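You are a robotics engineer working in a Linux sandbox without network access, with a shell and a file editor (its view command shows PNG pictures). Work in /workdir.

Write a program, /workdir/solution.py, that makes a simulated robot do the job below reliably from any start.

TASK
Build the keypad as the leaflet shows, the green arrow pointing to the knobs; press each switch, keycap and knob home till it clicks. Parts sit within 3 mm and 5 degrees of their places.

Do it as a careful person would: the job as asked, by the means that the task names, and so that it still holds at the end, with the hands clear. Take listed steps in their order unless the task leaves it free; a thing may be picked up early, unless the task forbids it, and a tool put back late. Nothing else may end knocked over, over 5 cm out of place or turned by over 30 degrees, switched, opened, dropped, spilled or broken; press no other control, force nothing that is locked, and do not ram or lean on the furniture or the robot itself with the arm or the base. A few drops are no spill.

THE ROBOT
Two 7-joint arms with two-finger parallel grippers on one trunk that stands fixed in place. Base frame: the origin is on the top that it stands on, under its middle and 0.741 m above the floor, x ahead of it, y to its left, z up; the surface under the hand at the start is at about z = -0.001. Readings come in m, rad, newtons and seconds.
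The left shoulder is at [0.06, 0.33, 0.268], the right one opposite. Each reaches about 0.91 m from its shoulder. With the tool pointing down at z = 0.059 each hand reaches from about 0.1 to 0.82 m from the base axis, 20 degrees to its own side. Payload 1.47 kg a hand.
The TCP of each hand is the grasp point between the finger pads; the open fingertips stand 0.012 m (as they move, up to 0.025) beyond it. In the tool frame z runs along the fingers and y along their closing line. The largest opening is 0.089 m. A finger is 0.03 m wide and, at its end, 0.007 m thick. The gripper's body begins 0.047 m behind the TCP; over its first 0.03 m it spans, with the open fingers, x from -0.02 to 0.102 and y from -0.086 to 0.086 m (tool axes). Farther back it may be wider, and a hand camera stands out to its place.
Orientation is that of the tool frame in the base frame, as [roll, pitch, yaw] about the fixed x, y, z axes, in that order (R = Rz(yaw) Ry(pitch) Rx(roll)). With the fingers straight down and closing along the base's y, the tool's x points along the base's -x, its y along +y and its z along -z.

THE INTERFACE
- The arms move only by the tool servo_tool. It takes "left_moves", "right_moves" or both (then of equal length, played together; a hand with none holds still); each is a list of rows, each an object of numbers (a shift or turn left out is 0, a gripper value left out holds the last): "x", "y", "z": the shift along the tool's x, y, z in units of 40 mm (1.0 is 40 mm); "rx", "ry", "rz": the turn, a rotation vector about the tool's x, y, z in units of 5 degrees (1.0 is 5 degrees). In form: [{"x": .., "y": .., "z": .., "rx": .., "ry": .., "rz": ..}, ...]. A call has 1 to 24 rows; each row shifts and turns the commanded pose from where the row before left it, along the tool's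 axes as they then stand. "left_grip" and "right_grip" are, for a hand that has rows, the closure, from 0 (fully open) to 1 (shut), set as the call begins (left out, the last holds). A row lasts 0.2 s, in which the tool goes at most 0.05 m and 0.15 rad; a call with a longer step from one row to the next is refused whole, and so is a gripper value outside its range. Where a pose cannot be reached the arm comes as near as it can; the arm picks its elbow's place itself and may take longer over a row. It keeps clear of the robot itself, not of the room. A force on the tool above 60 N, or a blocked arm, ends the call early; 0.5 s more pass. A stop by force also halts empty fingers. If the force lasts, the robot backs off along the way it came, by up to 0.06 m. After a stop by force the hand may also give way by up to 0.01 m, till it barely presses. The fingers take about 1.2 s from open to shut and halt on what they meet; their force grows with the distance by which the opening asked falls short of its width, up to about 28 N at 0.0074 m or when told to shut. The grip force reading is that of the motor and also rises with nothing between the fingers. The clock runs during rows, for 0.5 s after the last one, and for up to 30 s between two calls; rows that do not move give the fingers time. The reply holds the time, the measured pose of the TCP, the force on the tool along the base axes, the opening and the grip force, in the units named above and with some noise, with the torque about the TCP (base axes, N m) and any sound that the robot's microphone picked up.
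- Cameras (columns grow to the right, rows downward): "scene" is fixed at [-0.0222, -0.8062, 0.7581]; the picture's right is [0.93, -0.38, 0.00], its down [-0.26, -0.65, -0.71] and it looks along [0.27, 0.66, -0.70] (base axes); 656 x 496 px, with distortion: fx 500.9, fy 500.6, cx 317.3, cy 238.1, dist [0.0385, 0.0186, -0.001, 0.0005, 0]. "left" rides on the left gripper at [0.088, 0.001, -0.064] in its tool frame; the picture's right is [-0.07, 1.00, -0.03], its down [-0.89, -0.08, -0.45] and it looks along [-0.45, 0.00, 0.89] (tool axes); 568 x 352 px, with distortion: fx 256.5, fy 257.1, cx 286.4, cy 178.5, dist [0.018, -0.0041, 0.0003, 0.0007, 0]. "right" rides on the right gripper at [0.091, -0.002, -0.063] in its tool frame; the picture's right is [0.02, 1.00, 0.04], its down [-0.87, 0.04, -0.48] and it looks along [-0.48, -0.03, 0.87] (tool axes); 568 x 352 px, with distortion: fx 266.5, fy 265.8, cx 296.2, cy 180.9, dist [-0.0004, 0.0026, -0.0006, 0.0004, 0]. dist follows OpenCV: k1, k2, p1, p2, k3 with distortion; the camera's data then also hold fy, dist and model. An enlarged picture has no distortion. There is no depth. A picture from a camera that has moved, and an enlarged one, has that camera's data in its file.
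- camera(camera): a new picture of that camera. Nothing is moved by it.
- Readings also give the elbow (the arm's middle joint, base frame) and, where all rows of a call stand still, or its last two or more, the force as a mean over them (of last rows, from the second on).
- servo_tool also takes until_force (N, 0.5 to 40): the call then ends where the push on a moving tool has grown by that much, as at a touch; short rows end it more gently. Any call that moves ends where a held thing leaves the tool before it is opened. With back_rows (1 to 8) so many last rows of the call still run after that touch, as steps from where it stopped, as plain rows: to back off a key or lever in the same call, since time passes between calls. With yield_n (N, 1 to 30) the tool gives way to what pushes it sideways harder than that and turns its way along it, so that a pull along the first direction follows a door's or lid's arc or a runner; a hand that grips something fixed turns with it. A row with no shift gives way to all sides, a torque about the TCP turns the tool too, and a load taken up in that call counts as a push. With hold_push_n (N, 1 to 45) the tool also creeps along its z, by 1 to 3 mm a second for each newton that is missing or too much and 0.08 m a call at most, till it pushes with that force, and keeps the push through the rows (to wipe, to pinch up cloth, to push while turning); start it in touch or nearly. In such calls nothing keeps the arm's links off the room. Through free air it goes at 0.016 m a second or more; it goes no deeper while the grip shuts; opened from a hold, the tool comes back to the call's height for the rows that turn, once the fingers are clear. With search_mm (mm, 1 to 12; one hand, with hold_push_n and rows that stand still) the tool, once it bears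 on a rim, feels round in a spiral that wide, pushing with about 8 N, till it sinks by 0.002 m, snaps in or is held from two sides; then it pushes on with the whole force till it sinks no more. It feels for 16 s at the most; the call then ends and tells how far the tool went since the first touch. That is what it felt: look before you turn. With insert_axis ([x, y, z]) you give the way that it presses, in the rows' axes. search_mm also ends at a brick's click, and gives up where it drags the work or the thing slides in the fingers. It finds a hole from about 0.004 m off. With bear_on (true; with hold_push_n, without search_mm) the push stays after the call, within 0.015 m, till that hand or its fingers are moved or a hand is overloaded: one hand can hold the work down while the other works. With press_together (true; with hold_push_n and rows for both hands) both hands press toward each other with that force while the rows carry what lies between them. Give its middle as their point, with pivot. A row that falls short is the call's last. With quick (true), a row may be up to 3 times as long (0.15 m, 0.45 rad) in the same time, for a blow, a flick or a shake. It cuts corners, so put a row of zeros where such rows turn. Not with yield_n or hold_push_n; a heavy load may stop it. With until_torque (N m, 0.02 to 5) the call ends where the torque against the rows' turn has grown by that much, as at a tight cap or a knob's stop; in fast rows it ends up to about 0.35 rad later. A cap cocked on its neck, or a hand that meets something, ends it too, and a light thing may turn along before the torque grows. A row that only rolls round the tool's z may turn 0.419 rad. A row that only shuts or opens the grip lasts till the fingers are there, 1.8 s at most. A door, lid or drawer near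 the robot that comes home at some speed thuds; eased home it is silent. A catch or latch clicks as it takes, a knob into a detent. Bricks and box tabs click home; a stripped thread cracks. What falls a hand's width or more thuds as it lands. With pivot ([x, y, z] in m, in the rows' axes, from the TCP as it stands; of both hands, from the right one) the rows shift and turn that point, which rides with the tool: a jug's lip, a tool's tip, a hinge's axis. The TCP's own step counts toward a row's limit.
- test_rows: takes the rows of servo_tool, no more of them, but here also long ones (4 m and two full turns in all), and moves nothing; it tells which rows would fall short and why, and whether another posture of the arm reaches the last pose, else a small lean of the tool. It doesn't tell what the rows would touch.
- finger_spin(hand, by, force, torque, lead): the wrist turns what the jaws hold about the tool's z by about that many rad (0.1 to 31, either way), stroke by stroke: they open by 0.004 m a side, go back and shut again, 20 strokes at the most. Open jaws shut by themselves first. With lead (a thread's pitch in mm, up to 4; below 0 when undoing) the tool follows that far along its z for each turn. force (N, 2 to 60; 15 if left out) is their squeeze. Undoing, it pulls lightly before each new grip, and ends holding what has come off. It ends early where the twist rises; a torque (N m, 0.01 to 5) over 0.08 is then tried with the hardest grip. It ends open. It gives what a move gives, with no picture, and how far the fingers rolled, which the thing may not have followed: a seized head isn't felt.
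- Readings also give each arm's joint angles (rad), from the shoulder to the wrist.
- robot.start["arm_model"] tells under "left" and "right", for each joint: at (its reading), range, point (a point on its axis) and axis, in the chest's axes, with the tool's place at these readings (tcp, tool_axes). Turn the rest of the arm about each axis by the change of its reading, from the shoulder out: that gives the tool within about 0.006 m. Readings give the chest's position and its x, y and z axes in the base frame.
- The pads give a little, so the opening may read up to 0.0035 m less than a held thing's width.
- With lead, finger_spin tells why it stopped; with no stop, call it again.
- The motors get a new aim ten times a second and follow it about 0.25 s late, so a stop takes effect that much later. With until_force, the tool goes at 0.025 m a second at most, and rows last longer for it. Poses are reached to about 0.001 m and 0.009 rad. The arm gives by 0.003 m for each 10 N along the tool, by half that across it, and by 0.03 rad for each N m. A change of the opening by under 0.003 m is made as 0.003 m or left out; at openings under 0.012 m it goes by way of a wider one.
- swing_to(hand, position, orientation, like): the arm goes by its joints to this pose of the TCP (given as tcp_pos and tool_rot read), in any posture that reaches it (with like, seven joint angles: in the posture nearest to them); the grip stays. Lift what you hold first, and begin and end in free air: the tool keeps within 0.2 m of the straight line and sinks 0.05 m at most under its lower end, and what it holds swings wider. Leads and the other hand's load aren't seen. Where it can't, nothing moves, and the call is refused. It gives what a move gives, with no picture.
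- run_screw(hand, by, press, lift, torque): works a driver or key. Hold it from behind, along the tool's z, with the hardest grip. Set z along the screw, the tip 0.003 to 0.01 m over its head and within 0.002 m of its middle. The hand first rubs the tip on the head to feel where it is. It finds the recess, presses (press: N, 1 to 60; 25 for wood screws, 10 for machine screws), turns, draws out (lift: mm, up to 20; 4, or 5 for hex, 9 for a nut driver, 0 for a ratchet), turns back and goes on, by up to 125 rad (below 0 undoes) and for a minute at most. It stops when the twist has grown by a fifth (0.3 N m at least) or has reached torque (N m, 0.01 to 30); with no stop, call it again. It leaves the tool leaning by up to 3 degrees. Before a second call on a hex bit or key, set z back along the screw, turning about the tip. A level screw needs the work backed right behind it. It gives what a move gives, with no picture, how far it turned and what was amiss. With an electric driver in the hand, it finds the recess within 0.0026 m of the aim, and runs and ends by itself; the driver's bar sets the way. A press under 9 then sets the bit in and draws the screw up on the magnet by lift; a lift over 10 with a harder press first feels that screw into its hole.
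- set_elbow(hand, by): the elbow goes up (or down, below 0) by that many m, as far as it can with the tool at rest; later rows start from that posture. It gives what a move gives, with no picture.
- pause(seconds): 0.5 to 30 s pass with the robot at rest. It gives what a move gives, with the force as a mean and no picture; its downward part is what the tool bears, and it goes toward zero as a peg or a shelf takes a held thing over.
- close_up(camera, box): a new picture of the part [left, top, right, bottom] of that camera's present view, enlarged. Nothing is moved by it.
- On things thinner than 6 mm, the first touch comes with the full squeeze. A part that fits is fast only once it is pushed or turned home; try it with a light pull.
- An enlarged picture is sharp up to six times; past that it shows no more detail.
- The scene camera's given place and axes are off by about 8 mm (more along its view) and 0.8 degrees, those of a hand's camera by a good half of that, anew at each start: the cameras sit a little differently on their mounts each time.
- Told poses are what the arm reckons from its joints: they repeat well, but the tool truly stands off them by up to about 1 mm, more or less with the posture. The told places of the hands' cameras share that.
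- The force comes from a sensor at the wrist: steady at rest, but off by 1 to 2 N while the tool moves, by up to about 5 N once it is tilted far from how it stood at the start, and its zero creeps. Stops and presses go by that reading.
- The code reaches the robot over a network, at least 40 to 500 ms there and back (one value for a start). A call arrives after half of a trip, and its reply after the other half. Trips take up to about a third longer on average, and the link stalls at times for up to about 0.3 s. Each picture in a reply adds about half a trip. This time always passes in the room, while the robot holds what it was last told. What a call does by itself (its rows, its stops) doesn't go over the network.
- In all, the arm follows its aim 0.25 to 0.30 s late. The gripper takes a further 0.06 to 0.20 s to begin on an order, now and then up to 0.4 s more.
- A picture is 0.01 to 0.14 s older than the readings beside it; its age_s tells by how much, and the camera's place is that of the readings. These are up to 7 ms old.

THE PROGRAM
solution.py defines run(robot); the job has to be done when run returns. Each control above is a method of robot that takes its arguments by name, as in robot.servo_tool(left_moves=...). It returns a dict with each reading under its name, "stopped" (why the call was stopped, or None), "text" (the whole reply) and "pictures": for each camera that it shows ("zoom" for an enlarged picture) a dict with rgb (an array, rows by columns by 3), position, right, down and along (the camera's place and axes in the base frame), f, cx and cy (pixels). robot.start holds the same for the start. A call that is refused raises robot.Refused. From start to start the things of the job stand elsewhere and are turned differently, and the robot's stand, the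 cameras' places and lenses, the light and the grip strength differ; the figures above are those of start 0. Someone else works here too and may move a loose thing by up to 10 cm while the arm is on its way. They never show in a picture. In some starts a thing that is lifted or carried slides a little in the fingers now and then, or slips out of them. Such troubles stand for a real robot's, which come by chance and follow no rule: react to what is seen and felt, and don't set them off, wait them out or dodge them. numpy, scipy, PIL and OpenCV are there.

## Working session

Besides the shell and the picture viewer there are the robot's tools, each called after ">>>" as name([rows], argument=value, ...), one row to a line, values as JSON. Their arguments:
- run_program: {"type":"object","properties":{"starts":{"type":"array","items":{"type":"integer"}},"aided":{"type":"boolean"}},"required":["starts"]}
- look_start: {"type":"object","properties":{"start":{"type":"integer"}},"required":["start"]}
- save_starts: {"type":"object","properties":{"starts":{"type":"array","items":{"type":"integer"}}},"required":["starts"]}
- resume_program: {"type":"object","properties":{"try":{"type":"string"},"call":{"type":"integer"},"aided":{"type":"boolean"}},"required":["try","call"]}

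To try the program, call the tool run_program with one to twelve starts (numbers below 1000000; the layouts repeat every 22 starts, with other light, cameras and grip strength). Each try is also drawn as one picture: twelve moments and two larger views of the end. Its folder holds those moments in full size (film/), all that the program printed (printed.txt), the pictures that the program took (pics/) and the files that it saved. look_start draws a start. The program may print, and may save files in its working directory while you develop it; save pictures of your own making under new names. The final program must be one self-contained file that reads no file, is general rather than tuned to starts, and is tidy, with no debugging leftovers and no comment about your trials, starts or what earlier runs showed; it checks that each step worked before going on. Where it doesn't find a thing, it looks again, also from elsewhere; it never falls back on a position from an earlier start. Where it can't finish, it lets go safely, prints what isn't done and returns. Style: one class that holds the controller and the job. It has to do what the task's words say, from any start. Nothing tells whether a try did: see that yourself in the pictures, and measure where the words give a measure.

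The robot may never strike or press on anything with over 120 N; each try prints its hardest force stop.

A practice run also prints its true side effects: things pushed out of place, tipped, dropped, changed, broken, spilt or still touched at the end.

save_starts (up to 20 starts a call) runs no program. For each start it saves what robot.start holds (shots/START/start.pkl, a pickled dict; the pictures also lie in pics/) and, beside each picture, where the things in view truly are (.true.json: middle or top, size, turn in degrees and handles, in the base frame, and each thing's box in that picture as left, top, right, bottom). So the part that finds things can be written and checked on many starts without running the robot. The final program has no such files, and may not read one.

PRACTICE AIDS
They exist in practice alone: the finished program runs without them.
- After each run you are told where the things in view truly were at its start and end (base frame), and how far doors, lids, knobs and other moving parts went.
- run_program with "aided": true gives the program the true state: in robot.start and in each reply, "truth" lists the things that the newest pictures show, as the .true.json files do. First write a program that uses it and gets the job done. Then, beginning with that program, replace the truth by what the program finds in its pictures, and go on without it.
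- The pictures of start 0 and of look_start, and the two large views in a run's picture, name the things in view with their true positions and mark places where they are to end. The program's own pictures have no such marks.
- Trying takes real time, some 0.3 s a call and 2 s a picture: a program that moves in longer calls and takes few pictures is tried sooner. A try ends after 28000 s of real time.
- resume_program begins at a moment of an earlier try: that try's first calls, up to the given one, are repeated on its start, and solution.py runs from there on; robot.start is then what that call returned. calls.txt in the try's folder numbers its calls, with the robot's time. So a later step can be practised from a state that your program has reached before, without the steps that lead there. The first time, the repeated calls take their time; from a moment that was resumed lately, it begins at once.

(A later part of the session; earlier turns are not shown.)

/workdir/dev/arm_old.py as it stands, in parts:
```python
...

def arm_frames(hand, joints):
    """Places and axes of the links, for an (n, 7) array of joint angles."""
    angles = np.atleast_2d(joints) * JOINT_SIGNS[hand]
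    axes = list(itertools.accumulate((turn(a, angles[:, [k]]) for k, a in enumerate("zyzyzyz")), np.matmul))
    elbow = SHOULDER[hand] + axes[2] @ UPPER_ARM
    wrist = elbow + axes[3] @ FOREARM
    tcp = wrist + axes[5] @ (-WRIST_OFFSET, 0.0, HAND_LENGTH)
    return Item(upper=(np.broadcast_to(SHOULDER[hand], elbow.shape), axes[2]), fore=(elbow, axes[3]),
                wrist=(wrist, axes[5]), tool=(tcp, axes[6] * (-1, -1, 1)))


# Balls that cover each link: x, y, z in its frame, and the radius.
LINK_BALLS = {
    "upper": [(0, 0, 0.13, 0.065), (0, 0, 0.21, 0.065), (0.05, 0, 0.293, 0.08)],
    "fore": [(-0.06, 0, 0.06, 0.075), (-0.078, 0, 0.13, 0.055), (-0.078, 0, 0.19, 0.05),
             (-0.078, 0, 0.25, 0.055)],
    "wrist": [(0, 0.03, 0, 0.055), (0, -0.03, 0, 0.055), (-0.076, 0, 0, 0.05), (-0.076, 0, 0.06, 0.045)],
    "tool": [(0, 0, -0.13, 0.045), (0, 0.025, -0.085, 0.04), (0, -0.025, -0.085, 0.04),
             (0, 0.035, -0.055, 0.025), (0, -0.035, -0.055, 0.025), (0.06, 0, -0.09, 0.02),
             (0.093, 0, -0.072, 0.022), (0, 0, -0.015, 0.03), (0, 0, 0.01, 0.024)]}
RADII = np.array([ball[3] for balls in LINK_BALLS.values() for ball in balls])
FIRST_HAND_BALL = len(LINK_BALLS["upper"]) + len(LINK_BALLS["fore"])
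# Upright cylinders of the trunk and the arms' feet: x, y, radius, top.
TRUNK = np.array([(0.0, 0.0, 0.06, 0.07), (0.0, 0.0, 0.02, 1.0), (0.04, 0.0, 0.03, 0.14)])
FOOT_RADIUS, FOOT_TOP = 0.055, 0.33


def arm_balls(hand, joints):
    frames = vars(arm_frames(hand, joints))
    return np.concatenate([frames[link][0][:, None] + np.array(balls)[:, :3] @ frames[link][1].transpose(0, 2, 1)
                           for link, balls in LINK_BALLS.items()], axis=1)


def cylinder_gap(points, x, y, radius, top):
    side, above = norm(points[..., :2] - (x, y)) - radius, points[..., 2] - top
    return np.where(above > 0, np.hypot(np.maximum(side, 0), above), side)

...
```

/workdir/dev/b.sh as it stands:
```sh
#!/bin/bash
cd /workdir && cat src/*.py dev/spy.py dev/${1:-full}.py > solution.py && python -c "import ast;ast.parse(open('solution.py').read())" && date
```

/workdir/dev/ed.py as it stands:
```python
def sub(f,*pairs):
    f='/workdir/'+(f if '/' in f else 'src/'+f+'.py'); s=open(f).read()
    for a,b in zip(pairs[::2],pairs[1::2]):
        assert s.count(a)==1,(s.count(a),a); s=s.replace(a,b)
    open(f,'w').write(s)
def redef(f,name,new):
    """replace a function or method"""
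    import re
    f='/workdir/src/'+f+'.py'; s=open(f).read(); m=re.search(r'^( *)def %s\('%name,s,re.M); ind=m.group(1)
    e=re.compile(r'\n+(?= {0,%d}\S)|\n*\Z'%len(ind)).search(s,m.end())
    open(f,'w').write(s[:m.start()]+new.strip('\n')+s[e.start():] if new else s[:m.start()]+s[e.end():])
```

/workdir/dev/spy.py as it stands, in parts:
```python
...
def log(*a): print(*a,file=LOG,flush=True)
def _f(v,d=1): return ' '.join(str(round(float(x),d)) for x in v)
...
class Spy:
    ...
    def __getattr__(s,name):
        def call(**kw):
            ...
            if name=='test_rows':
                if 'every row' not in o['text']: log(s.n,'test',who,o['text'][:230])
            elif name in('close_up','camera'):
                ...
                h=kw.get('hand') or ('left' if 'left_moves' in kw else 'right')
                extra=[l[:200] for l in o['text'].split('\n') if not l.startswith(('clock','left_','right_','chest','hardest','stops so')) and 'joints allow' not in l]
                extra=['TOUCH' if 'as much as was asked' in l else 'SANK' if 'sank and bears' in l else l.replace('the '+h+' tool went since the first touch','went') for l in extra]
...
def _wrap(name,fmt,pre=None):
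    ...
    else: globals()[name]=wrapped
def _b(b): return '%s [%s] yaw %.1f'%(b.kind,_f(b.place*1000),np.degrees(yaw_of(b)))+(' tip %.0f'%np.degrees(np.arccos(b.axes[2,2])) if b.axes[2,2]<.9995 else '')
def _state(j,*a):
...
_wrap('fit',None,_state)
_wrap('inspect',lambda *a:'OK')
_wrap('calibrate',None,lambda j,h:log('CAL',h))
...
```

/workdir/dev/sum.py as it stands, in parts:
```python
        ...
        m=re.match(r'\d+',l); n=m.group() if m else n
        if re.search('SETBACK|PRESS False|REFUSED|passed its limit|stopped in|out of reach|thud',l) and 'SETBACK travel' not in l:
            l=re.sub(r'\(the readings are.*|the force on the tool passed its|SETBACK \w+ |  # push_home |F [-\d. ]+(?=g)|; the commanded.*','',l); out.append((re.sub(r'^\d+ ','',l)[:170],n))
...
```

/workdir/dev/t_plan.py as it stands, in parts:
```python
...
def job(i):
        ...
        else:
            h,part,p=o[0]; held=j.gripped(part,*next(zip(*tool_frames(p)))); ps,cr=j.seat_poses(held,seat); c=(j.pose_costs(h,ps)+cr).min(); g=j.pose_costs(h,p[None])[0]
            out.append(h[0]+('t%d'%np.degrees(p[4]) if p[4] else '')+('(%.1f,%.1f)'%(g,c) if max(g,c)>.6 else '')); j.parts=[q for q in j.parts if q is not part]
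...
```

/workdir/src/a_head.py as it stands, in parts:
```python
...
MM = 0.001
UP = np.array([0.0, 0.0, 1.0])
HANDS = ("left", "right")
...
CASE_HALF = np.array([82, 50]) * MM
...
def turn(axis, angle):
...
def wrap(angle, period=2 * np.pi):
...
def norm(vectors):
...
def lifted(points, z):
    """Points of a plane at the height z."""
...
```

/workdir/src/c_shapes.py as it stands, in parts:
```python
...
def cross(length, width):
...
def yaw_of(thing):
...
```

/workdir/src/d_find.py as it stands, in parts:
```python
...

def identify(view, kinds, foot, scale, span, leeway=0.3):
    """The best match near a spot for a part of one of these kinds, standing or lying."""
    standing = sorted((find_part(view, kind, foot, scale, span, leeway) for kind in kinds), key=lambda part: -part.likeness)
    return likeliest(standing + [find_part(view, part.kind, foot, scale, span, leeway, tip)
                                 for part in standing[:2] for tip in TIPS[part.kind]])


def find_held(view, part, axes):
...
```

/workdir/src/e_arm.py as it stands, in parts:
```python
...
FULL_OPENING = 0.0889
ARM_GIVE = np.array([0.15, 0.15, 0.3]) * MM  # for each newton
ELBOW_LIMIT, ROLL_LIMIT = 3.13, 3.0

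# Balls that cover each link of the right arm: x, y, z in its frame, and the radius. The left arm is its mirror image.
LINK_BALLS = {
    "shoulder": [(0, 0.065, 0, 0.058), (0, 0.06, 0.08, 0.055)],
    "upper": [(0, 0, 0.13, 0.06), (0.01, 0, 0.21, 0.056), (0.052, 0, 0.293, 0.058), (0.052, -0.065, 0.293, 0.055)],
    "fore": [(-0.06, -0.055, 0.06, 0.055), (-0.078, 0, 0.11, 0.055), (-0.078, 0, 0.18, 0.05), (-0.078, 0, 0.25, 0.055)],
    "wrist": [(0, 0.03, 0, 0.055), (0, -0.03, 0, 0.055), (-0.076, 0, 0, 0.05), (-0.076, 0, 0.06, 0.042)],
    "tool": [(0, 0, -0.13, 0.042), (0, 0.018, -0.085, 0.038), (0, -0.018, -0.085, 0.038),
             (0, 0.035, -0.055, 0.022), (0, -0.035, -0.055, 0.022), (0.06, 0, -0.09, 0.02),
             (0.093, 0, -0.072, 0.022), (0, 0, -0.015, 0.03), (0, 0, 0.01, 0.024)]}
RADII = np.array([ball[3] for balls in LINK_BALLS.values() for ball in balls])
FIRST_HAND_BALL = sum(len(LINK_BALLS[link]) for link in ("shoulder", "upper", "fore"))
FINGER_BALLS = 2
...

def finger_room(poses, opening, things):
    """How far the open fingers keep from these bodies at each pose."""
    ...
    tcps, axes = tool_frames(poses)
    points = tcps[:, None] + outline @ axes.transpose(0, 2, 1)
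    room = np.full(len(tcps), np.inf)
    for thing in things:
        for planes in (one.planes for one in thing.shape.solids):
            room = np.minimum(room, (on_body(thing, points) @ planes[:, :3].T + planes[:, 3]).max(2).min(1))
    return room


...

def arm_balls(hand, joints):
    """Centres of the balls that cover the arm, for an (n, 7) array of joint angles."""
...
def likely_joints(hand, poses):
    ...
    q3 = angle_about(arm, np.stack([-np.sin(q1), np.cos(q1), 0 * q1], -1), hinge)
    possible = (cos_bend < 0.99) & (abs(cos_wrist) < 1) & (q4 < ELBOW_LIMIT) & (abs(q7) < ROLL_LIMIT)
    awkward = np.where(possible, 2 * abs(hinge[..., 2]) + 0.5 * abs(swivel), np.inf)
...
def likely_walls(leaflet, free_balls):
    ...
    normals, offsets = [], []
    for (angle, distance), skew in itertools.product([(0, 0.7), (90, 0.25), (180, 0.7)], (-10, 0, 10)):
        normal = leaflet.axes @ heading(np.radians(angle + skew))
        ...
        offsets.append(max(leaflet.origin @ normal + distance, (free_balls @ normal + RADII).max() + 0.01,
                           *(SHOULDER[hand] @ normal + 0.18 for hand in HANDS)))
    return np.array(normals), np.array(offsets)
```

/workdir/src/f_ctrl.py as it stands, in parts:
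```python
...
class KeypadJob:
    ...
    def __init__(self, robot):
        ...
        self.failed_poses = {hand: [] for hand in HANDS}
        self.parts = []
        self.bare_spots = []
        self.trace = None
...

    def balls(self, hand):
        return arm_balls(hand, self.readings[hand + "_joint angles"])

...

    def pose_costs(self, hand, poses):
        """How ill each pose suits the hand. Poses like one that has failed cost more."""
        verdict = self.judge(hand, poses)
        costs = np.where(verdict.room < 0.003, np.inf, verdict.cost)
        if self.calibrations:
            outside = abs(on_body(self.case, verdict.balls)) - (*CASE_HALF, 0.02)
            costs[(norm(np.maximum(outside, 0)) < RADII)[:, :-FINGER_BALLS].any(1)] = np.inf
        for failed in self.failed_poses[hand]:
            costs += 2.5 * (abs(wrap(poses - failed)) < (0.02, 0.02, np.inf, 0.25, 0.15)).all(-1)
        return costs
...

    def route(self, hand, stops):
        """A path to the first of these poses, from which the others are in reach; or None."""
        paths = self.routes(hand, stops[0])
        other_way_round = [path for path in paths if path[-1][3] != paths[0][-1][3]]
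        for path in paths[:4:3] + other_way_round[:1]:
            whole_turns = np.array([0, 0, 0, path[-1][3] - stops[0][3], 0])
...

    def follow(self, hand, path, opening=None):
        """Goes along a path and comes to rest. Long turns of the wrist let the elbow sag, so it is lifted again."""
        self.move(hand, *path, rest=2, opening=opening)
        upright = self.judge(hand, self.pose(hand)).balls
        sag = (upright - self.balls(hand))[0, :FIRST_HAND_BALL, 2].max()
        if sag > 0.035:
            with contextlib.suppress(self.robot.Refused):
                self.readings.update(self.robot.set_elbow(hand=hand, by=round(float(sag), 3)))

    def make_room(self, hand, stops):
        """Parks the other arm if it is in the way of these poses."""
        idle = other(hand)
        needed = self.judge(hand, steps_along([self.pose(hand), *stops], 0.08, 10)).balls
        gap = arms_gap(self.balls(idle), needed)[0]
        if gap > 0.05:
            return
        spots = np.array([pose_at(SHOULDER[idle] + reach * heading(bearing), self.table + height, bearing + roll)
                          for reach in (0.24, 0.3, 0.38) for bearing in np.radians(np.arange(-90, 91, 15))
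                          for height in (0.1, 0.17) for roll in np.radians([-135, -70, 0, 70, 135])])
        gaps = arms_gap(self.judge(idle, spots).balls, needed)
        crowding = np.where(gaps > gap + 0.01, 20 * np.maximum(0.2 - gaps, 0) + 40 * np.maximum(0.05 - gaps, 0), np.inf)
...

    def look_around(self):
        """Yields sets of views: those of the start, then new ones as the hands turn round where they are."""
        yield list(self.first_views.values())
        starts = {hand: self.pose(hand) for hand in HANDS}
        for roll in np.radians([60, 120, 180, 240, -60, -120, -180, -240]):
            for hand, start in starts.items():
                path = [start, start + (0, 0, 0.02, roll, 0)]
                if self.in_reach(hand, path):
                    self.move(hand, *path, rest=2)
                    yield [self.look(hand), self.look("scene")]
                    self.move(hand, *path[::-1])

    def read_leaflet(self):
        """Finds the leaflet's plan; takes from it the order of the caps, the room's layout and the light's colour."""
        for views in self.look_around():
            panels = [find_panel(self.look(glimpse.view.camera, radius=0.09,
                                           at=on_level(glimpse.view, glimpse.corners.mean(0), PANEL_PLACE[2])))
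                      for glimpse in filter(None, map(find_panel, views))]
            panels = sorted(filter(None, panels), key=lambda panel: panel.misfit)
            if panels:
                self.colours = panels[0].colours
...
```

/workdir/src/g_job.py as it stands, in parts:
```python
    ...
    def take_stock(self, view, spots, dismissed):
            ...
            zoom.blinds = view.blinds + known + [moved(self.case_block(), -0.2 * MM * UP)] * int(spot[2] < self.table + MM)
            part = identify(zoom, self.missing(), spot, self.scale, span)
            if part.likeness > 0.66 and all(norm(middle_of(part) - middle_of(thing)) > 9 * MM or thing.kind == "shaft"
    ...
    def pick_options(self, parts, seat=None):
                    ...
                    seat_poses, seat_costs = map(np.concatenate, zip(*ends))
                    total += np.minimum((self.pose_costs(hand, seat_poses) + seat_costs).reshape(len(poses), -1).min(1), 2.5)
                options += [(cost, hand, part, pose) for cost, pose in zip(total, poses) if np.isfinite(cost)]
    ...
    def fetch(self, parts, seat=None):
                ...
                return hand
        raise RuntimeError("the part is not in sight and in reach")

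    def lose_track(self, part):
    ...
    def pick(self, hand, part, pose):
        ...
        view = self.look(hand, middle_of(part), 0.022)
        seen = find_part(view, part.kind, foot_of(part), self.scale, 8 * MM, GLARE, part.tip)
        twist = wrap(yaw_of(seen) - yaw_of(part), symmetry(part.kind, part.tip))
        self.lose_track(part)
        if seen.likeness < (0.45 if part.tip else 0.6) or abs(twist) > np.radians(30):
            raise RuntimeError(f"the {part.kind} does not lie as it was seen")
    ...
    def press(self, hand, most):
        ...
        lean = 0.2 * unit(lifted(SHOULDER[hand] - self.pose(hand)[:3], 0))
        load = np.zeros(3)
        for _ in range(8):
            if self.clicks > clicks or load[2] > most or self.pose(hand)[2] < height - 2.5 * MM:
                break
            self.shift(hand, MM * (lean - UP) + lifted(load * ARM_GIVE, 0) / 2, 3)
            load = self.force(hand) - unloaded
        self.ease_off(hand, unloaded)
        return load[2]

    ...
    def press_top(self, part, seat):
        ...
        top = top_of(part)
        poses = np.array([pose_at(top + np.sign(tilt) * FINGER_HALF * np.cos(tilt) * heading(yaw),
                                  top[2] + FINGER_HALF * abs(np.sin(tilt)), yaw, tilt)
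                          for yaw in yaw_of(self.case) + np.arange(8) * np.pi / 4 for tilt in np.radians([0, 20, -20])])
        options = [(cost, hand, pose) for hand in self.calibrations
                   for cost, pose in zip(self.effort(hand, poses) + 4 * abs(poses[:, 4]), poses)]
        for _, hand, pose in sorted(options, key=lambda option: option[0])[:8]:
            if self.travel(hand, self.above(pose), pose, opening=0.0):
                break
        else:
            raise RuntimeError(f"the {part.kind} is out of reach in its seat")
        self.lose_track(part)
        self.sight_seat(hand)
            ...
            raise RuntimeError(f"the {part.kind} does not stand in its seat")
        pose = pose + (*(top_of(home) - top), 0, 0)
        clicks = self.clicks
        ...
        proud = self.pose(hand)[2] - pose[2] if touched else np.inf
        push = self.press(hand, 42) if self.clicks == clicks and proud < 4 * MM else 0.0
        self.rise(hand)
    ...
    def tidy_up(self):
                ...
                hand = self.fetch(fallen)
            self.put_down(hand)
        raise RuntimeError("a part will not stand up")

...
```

```bash
cd /workdir && cat > /tmp/e5.py <<'E'
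exec(open('/workdir/dev/ed.py').read())
redef('e_arm','arm_balls','''
def arm_frames(hand, joints):
    """Origins and axes of the seven links, for an (n, 7) array of joint angles. The last is the tool's frame."""
    angles = np.atleast_2d(joints) * JOINT_SIGNS[hand]
    axes = list(itertools.accumulate((turn(a, angles[:, [k]]) for k, a in enumerate("zyzyzyz")), np.matmul))
    shoulder = np.tile(SHOULDER[hand], (len(angles), 1))
    elbow = shoulder + axes[2] @ UPPER_ARM
    wrist = elbow + axes[3] @ FOREARM
    tcp = wrist + axes[5] @ (-WRIST_OFFSET, 0.0, HAND_LENGTH)
    return [shoulder] * 3 + [elbow, wrist, wrist, tcp], axes[:6] + [axes[6] * (-1, -1, 1)]


def arm_balls(hand, joints):
    """Centres of the balls that cover the arm."""
    origins, axes = arm_frames(hand, joints)
    mirror = (1, JOINT_SIGNS[hand][0], 1)
    return np.concatenate([origins[link][:, None] + (np.array(balls)[:, :3] * mirror) @ axes[link].transpose(0, 2, 1)
                           for link, balls in LINK_BALLS.items()], axis=1)


def tracked_joints(hand, joints, paths):
    """The postures in which the arm follows each path of poses, if it moves its joints as little as it can."""
    joints = np.tile(joints, (len(paths), 1))
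    postures = []
    for poses in paths.transpose(1, 0, 2):
        tcp, tool = tool_frames(poses)
        for _ in range(2):
            origins, axes = arm_frames(hand, joints)
            pivots = np.stack([link[:, :, 2 - k % 2] for k, link in enumerate(axes)], 1) * JOINT_SIGNS[hand][:, None]
            slopes = np.concatenate([np.cross(pivots, origins[6][:, None] - np.stack(origins, 1)), pivots], -1)
            error = np.hstack([tcp - origins[6], Rotation.from_matrix(tool @ axes[6].transpose(0, 2, 1)).as_rotvec()])
            pull = np.linalg.solve(slopes.transpose(0, 2, 1) @ slopes + 1e-5 * np.eye(6), error[..., None])
            joints = joints + (slopes @ pull)[..., 0]
        postures.append(joints)
    return np.stack(postures, 1)
''')
sub('e_arm','''    "shoulder": [''','''    1: [''','"upper": [','2: [','"fore": [','3: [','"wrist": [','5: [','"tool": [','6: [',
'             (0, 0.035, -0.055','        (0, 0.035, -0.055','             (0.093, 0,','        (0.093, 0,',
'for link in ("shoulder", "upper", "fore"))','for link in (1, 2, 3))',
'''# Balls that cover each link of the right arm: x, y, z in its frame, and the radius. The left arm is its mirror image.''',
'''# Balls that cover the right shoulder, upper arm, forearm, wrist and tool: x, y, z in the link's frame, and the radius.
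# The left arm is the mirror image of the right.''',
'ELBOW_LIMIT, ROLL_LIMIT = 3.13, 3.0','JOINT_LIMITS = np.array([3.0, 1.95, 3.0, 3.13, 3.0, 3.05, 3.0])',
'(q4 < ELBOW_LIMIT) & (abs(q7) < ROLL_LIMIT)','(q4 < JOINT_LIMITS[3]) & (abs(q7) < JOINT_LIMITS[6])',
'ARM_GIVE = np.array([0.15, 0.15, 0.3])','ARM_GIVE = np.array([0.15, 0.15, 0.35])',
'''    for (angle, distance), skew in itertools.product([(0, 0.7), (90, 0.25), (180, 0.7)], (-10, 0, 10)):''',
'''    sides = [(0, 0.75, 0.3), (90, 0.25, 0.1), (180, 0.7, 0.18)]
    for (angle, distance, elbow_room), skew in itertools.product(sides, (-10, 0, 10)):''','normal + 0.18 for','normal + elbow_room for')
redef('f_ctrl','judge','''
    def judge(self, hand, joints):
        """For each posture, how far it keeps from the room, and a cost for coming near anything or near a joint's end."""
        balls = arm_balls(hand, joints)
        normals, offsets = self.walls
        room = (np.minimum(leaflet_gap(self.leaflet, balls), (offsets - balls @ normals.T).min(2)) - RADII).min(1)
        over_work = balls[..., 2] - self.table - 0.018
        if self.calibrations:
            over_work = np.minimum(over_work, norm(np.maximum(abs(on_body(self.case, balls)) - (*CASE_HALF, 0.02), 0)))
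        body = body_gap(hand, balls)
        cost = (60 * np.maximum(0.035 - room, 0) + 40 * np.maximum(0.025 - body, 0)
                + 8 * np.maximum(abs(joints) - JOINT_LIMITS + 0.22, 0).sum(1)
                + 3 * np.maximum(1.0 - joints[:, 3], 0) + 4 * np.clip(0.4 - joints[:, 5], 0, 0.8))
        return np.minimum(room, (over_work - RADII)[:, :-FINGER_BALLS].min(1)), np.where(body < -0.025, np.inf, cost)
''')
redef('f_ctrl','pose_costs','''
    def pose_costs(self, hand, poses):
        """How ill each pose suits the hand. Poses like one that has failed cost more."""
        joints, awkward = likely_joints(hand, poses)
        room, costs = self.judge(hand, joints)
        for failed in self.failed_poses[hand]:
            costs += 2.5 * (abs(wrap(poses - failed)) < (0.02, 0.02, np.inf, 0.25, 0.15)).all(-1)
        return np.where(room < 0.003, np.inf, costs + awkward)
''')
redef('f_ctrl','routes','''
    def routes(self, hand, stops):
        """Paths through these poses on which the arm keeps clear of the room and of its joints' ends, best first.

        Each goes to the first stop by way of a middle pose, on the straight line or off it.
        """
        start, joints = self.pose(hand), self.joints(hand)
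        short_turn = wrap(stops[0][3] - start[3])
        paths = []
        for swing in short_turn, short_turn - np.copysign(2 * np.pi, short_turn):
            ends = np.array(stops) + (0, 0, 0, start[3] + swing - stops[0][3], 0)
            spread = np.linspace(0, 1, 60)[:, None]
            shares = 0.5 + self.random.uniform(-0.5, 0.5, (60, 4))[:, [0, 0, 1, 2, 3]] * (spread > 0)
            detours = self.random.normal(0, 1, (60, 5)) * (0.15, 0.15, 0.08, 0.7, 0.15) * spread
            detours[:, 2] = np.maximum(detours[:, 2], 0)
            paths += [[start, via, *ends] for via in start + shares * (ends[0] - start) + detours]
        paths = np.array(paths)
        poses = np.concatenate([np.linspace(paths[:, leg], paths[:, leg + 1], 13 if leg < 2 else 5, axis=1)[:, bool(leg):]
                                for leg in range(len(stops) + 1)], axis=1)
        postures = tracked_joints(hand, joints, poses)
        flat = postures.reshape(-1, 7)
        room, costs = (np.reshape(values, poses.shape[:2]) for values in self.judge(hand, flat))
        apart = arms_gap(arm_balls(hand, flat), self.balls(other(hand))).reshape(room.shape)
        penalty = np.minimum(costs, 12.0) + 60 * np.maximum(0.03 - apart, 0)
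        rows = np.maximum(norm(np.diff(paths[..., :3], axis=1)) / 0.045, norm(np.diff(paths[..., 3:], axis=1)) / 0.14)
        drift = norm(postures[:, -1] - likely_joints(hand, stops[-1])[0])
        totals = 0.05 * rows.sum(1) + penalty.max(1) + 3 * penalty.mean(1) + 0.4 * drift
        sound = ((room.min(1) >= min(0.003, room[0, 0] - 0.002)) & (abs(np.diff(postures, axis=1)) < 0.9).all((1, 2))
                 & (abs(postures) < np.maximum(JOINT_LIMITS, abs(joints) + 0.01)).all((1, 2)))
        return paths[sound][np.argsort(totals[sound])]
''')
redef('f_ctrl','route','''
    def route(self, hand, stops):
        """A path to the first of these poses, from which the others are in reach; or None."""
        return next((list(path[:3]) for path in self.routes(hand, stops)[:7:3] if self.in_reach(hand, path)), None)
''')
redef('f_ctrl','follow','''
    def follow(self, hand, path, opening=None):
        """Goes along a path and comes to rest. The elbow sags to one side over many moves, so it is lifted again."""
        self.move(hand, *path[1:], rest=2, opening=opening)
        upright, awkward = likely_joints(hand, self.pose(hand))
        sag = np.subtract(*arm_frames(hand, [upright[0], self.joints(hand)])[0][3])
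        if np.isfinite(awkward[0]) and norm(sag) > 0.07 and sag[2] > 0.015:
            with contextlib.suppress(self.robot.Refused):
                self.readings.update(self.robot.set_elbow(hand=hand, by=round(float(sag[2]) - 0.002, 3)))
''')
redef('f_ctrl','look_around','''
    def look_around(self):
        """Yields sets of views: those of the start, then new ones as the hands turn round where they are.

        The room isn't known yet, so only such moves are made as leave the upper arms all but still.
        """
        yield list(self.first_views.values())
        starts = {hand: (self.pose(hand), self.joints(hand), self.balls(hand)) for hand in HANDS}
        for roll, hand in itertools.product(np.radians([30, 75, 120, 165, 210, 255]), HANDS):
            start, joints, balls = starts[hand]
            for lift in 0.08, 0.04, 0.0:
                goal = start + (0, 0, lift, roll * np.sign(joints[6]) * JOINT_SIGNS[hand][6], 0)
                path = [self.pose(hand), self.pose(hand) + wrap(goal - self.pose(hand))]
                postures = tracked_joints(hand, self.joints(hand), steps_along(path, 0.045, 0.14)[None])[0]
                stir = norm(arm_balls(hand, postures) - balls)[:, :len(LINK_BALLS[1] + LINK_BALLS[2])].max()
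                if stir < 0.02 + 0.015 * roll and (abs(postures) < JOINT_LIMITS).all() and self.in_reach(hand, path):
                    self.move(hand, path[1], rest=2)
                    yield [self.look(hand), self.look("scene")]
                    break
''')
sub('f_ctrl','''    def balls(self, hand):
        return arm_balls(hand, self.readings[hand + "_joint angles"])''','''    def joints(self, hand):
        return np.array(self.readings[hand + "_joint angles"])

    def balls(self, hand):
        return arm_balls(hand, self.joints(hand))''',
'self.judge(hand, steps_along([self.pose(hand), *stops], 0.08, 10)).balls','arm_balls(hand, likely_joints(hand, steps_along([self.pose(hand), *stops], 0.08, 10))[0])',
'self.judge(idle, spots).balls','arm_balls(idle, likely_joints(idle, spots)[0])',
'if gap > 0.05:','if gap > 0.06:',
'for reach in (0.24, 0.3, 0.38) for','for reach in (0.26, 0.33, 0.42, 0.52) for','for height in (0.1, 0.17) for','for height in (0.1, 0.17, 0.33) for',
'''        self.parts = []
''','''        self.failed_seats = Counter()
        self.parts = []
''')
sub('g_job','''                    total += np.minimum(''','''                    total += 2 * self.failed_seats[hand, seat]
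                    total += np.minimum(''',
'''                self.put_down(hand)
                raise RuntimeError(f"the {kind} did not go in")''','''                self.failed_seats[hand, seat] += 1
                self.put_down(hand)
                raise RuntimeError(f"the {kind} did not go in")''',
'''        raise RuntimeError("the part is not in sight and in reach")
''','''        self.drag_clear(parts[0])
        raise RuntimeError(f"the {parts[0].kind} was hemmed in")

    def hover_at_best(self, poses, costs, *shifts):
        """Takes the hand that is better placed, shut, to above the best of these poses. Returns it and the pose's index."""
        totals = {(hand, k): total for hand in self.calibrations
                  for k, total in enumerate(self.effort(hand, poses) + costs) if np.isfinite(total)}
        for hand, k in sorted(totals, key=totals.get)[:10]:
            if self.travel(hand, self.above(poses[k]), poses[k], *(poses[k] + shift[k] for shift in shifts), opening=0.0):
                return hand, k
        raise RuntimeError("a part is out of reach")

    def drag_clear(self, part):
        """Draws a part out into the open with the shut fingers resting on its top."""
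        top = lifted(middle_of(part), in_room(part, part.shape.corners)[:, 2].max())
        others = [thing for thing in self.parts + assembly(self.case, self.stacks) + [self.case_block()] if thing is not part]
        poses, pulls, costs = [], [], []
        for way in np.arange(16) * np.pi / 8:
            track = middle_of(part) + np.linspace(0.005, 0.03, 4)[:, None] * heading(way)
            room = np.min([gaps_to(others, track), leaflet_gap(self.leaflet, track) / 2,
                           *(cylinder_gap(track, *cylinder) / 2 for cylinder in TRUNK + list(FOOT.values()))], axis=0)
            for yaw, tilt in itertools.product(way + np.arange(4) * np.pi / 2, (15, -15)):
                poses.append(low_pose(top, yaw, tilt, np.sign(tilt) * 14.5))
                pulls.append((*0.03 * heading(way), 0, 0))
                costs.append(150 * np.maximum(0.04 - room, 0).mean())
        poses = np.array(poses)
        hand, k = self.hover_at_best(poses, costs + 5.0 * (finger_room(poses, 0.0, others) < 0), pulls)
        self.lose_track(part)
        self.parts = [known for known in self.parts if norm(known.place - part.place) > 0.035]
        if self.feel(hand, raised(poses[k], -4 * MM), slow=9 * MM):
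            self.shift(hand, np.array(pulls[k][:3]) / 8, 8)
''',
'''        seen = find_part(view, part.kind, foot_of(part), self.scale, 8 * MM, GLARE, part.tip)
''','''        seen = identify(view, [part.kind], foot_of(part), self.scale, 8 * MM, GLARE)
''','seen.likeness < (0.45 if part.tip else 0.6) or','seen.likeness < 0.55 or seen.tip != part.tip or',
'self.press(hand, 42)','self.press(hand, 46)',
'''        poses = np.array([pose_at(top + np.sign(tilt) * FINGER_HALF * np.cos(tilt) * heading(yaw),
                                  top[2] + FINGER_HALF * abs(np.sin(tilt)), yaw, tilt)
                          for yaw in yaw_of(self.case) + np.arange(8) * np.pi / 4 for tilt in np.radians([0, 20, -20])])
        options = [(cost, hand, pose) for hand in self.calibrations
                   for cost, pose in zip(self.effort(hand, poses) + 4 * abs(poses[:, 4]), poses)]
        for _, hand, pose in sorted(options, key=lambda option: option[0])[:8]:
            if self.travel(hand, self.above(pose), pose, opening=0.0):
                break
        else:
            raise RuntimeError(f"the {part.kind} is out of reach in its seat")
''','''        poses = np.array([low_pose(top, yaw, tilt, np.sign(tilt) * 14)
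                          for yaw in yaw_of(self.case) + np.arange(8) * np.pi / 4 for tilt in (0, 20, -20)])
        hand, k = self.hover_at_best(poses, 4 * abs(poses[:, 4]))
''','pose = pose + (*(top_of(home) - top), 0, 0)','pose = poses[k] + (*(top_of(home) - top), 0, 0)',
'''        load = np.zeros(3)
        for _ in range(8):''','''        load, pushed = np.zeros(3), np.zeros(3)
        for _ in range(10):''',
'''            self.shift(hand, MM * (lean - UP) + lifted(load * ARM_GIVE, 0) / 2, 3)
            load = self.force(hand) - unloaded
        self.ease_off(hand, unloaded)
''','''            step = MM * (lean - UP) + lifted(load * ARM_GIVE, 0) / 2
            self.shift(hand, step, 3)
            load, pushed = self.force(hand) - unloaded, pushed + 3 * step
        if norm(load) > 5:
            self.shift(hand, lifted(-pushed, min(-pushed[2], load[2] * ARM_GIVE[2])))
''','''            self.ease_off(hand, unloaded)
''','''            self.shift(hand, (self.force(hand) - unloaded) * ARM_GIVE)
''')
redef('g_job','ease_off','')
sub('e_arm','''    points = tcps[:, None] + outline @ axes.transpose(0, 2, 1)
    room = np.full(len(tcps), np.inf)
    for thing in things:
        for planes in (one.planes for one in thing.shape.solids):
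            room = np.minimum(room, (on_body(thing, points) @ planes[:, :3].T + planes[:, 3]).max(2).min(1))
    return room
''','''    return gaps_to(things, tcps[:, None] + outline @ axes.transpose(0, 2, 1)).min(1)
''','def finger_room(','''def gaps_to(things, points):
    """A lower bound of each point's distance to the nearest of these bodies."""
    gaps = np.full(points.shape[:-1], np.inf)
    for thing in things:
        for planes in (one.planes for one in thing.shape.solids):
            gaps = np.minimum(gaps, (on_body(thing, points) @ planes[:, :3].T + planes[:, 3]).max(-1))
    return gaps


def finger_room(''')
redef('d_find','identify','''
def identify(view, kinds, foot, scale, span, leeway=0.3):
    """The best match near a spot for a part of one of these kinds. It is taken to lie only if that fits clearly better."""
    found = sorted((find_part(view, kind, foot, scale, span, leeway) for kind in kinds), key=lambda part: -part.likeness)
    found += [find_part(view, part.kind, foot, scale, span, leeway, tip) for part in found[:2] for tip in TIPS[part.kind]]
    return max(found, key=lambda part: part.likeness - (0.1 if part.tip else 0.0))
''')
sub('dev/spy.py',"np.arccos(b.axes[2,2])","np.arccos(np.clip(b.axes[2,2],-1,1))","'hardest','stops so')","'hardest','stops so','head pan')",
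"if 'every row' not in o['text']: log(s.n,'test',who,o['text'][:230])","if 'every row' not in o['text'] or o['text'] not in vars(s).setdefault('texts',set()): vars(s).setdefault('texts',set()).add(o['text']); log(s.n,'test',who,o['text'][:330].replace('\\n',' / '))",
"_wrap('inspect',","""_wrap('drag_clear',None,lambda j,p:log('DRAG',_b(p)))
def _pre(j,h,*path):
    s=j.pose(h); s[3]=path[0][3]-wrap(path[0][3]-s[3]); j._q=tracked_joints(h,j.joints(h),steps_along([s,*path],.045,.14)[None])[0,-1]; j._goal=path[-1]
def _post(o,j,h,*a):
    d=norm(arm_balls(h,j._q)-j.balls(h)).max()
    return d>.04 and norm(j.pose(h)[:3]-j._goal[:3])<.02 and 'SWERVE %s %.0f %s %s'%(h,d*1000,_f(j._q,2),_f(j.joints(h),2))
_wrap('move',_post,_pre)
_wrap('inspect',""")
sub('dev/sum.py',"|out of reach|thud',l) and 'SETBACK travel' not in l","|out of reach|thud|SWERVE|DRAG|leant',l) and 'SETBACK travel' not in l and 'ELBOW' not in l")
E
python /tmp/e5.py; dev/b.sh sabfull; cat > dev/t_sim.py <<'E'
# offline: plan all travels with a fake min-norm arm
__name__='x'; exec(open('dev/t_plan.py').read())
from multiprocessing import Pool
def setq(j,h,q):
    o,a=arm_frames(h,q); j.readings.update({h+'_joint angles':q,h+'_tcp_pos':o[6][0],h+'_tool_rot':Rotation.from_matrix(a[6][0]).as_euler('xyz')})
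def one(i):
    j=job(i); st=Counter(); t0=time.process_time()
    def move(h,*path,**k):
        s=j.pose(h); s[3]=path[0][3]-wrap(path[0][3]-s[3]); S=steps_along([s,*path],.045,.14); st['rows']+=len(S); setq(j,h,tracked_joints(h,j.joints(h),S[None])[0,-1])
    def elbow(hand,by): st['elbow']+=1; setq(j,hand,likely_joints(hand,j.pose(hand))[0][0]); return {}
    j.move=move; j.in_reach=lambda *a:True; j.robot.set_elbow=elbow; j.robot.Refused=KeyError; out=[]
    for seat,kind in j.steps():
        if not j.candidates(kind): j.stacks[seat].append(kind); continue
        for n,(h,part,p) in enumerate(j.pick_options(j.candidates(kind),seat)[:12]):
            if j.travel(h,j.above(p),p): break
        else: out.append('NONE:'+kind+str(j.candidates(kind)[0].place[:2])); j.stacks[seat].append(kind); continue
        held=j.gripped(part,*next(zip(*tool_frames(p)))); ps,cr=j.seat_poses(held,seat); j.parts=[q for q in j.parts if q is not part]
        ok=any(j.travel(h,j.above(q),q) for q in j.best_first(h,ps,cr)[:3])
        out.append(h[0]+('t%d'%np.degrees(p[4]) if p[4] else '')+'!'*n+'' if ok else h[0]+'HANDOVER'); j.stacks[seat].append(kind)
    return i,' '.join(out),dict(st),'%.0fs'%(time.process_time()-t0)
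for i in map(int,sys.argv[1:]): print(*one(i),flush=True)
E
nproc; seq 0 21 | OMP_NUM_THREADS=1 xargs -P4 -n6 python dev/t_sim.py | sort -n
```

```text
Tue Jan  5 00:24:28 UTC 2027
2
0 l l l lt-20 l l r l l lt-20 l l rHANDOVER lt20 lt20 {'rows': 436, 'elbow': 4} 13s
1 r r r r r r l r r r rt-20 r r r l {'rows': 329} 10s
2 r r r l r r l l r r l r l l r {'rows': 454, 'elbow': 4} 11s
3 r r r r l l r r r l l l r r r {'rows': 344, 'elbow': 2} 10s
4 l l l l r r r r l l r r r r l {'rows': 332, 'elbow': 1} 10s
5 l l r l l r r l l l r l l r r {'rows': 477, 'elbow': 4} 11s
6 r r r l l l l r r r l r l l r {'rows': 390, 'elbow': 3} 11s
7 r r r rt-20 r r rt-20 r r r l l l l l {'rows': 337, 'elbow': 1} 9s
8 r r r r l r l r l r r l l l l {'rows': 361, 'elbow': 1} 11s
9 l l l l l rt20 l l l r r l lt20 l l {'rows': 428, 'elbow': 3} 11s
10 l l l l r r rt-20 l l r r l l l r {'rows': 381, 'elbow': 1} 11s
11 l l r r r r rt20 r l l r l l r l {'rows': 459, 'elbow': 1} 11s
12 l l l l r r r l l l rt-20 l l l l {'rows': 348} 11s
13 l l l l l r l r! l r l r l r l {'rows': 472, 'elbow': 2} 12s
14 l l l l r r r l l l l l l l l {'rows': 417, 'elbow': 1} 11s
15 l l r r r r l r r l r l l l r {'rows': 393, 'elbow': 2} 11s
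16 r r r l l l r r l r l l lt-20 l r {'rows': 563, 'elbow': 2} 11s
17 l l l l l r r l l r r l l lt-20 l {'rows': 410, 'elbow': 3} 11s
18 r r r l r r r l l l l l l l {'rows': 480, 'elbow': 4} 10s
19 l l l l l l l l r l l l l l l {'rows': 394, 'elbow': 2} 10s
20 r r r l l r r l r r r r r l r {'rows': 430, 'elbow': 2} 12s
21 r r r r r l l l l l r l l l l {'rows': 302, 'elbow': 2} 10s
```

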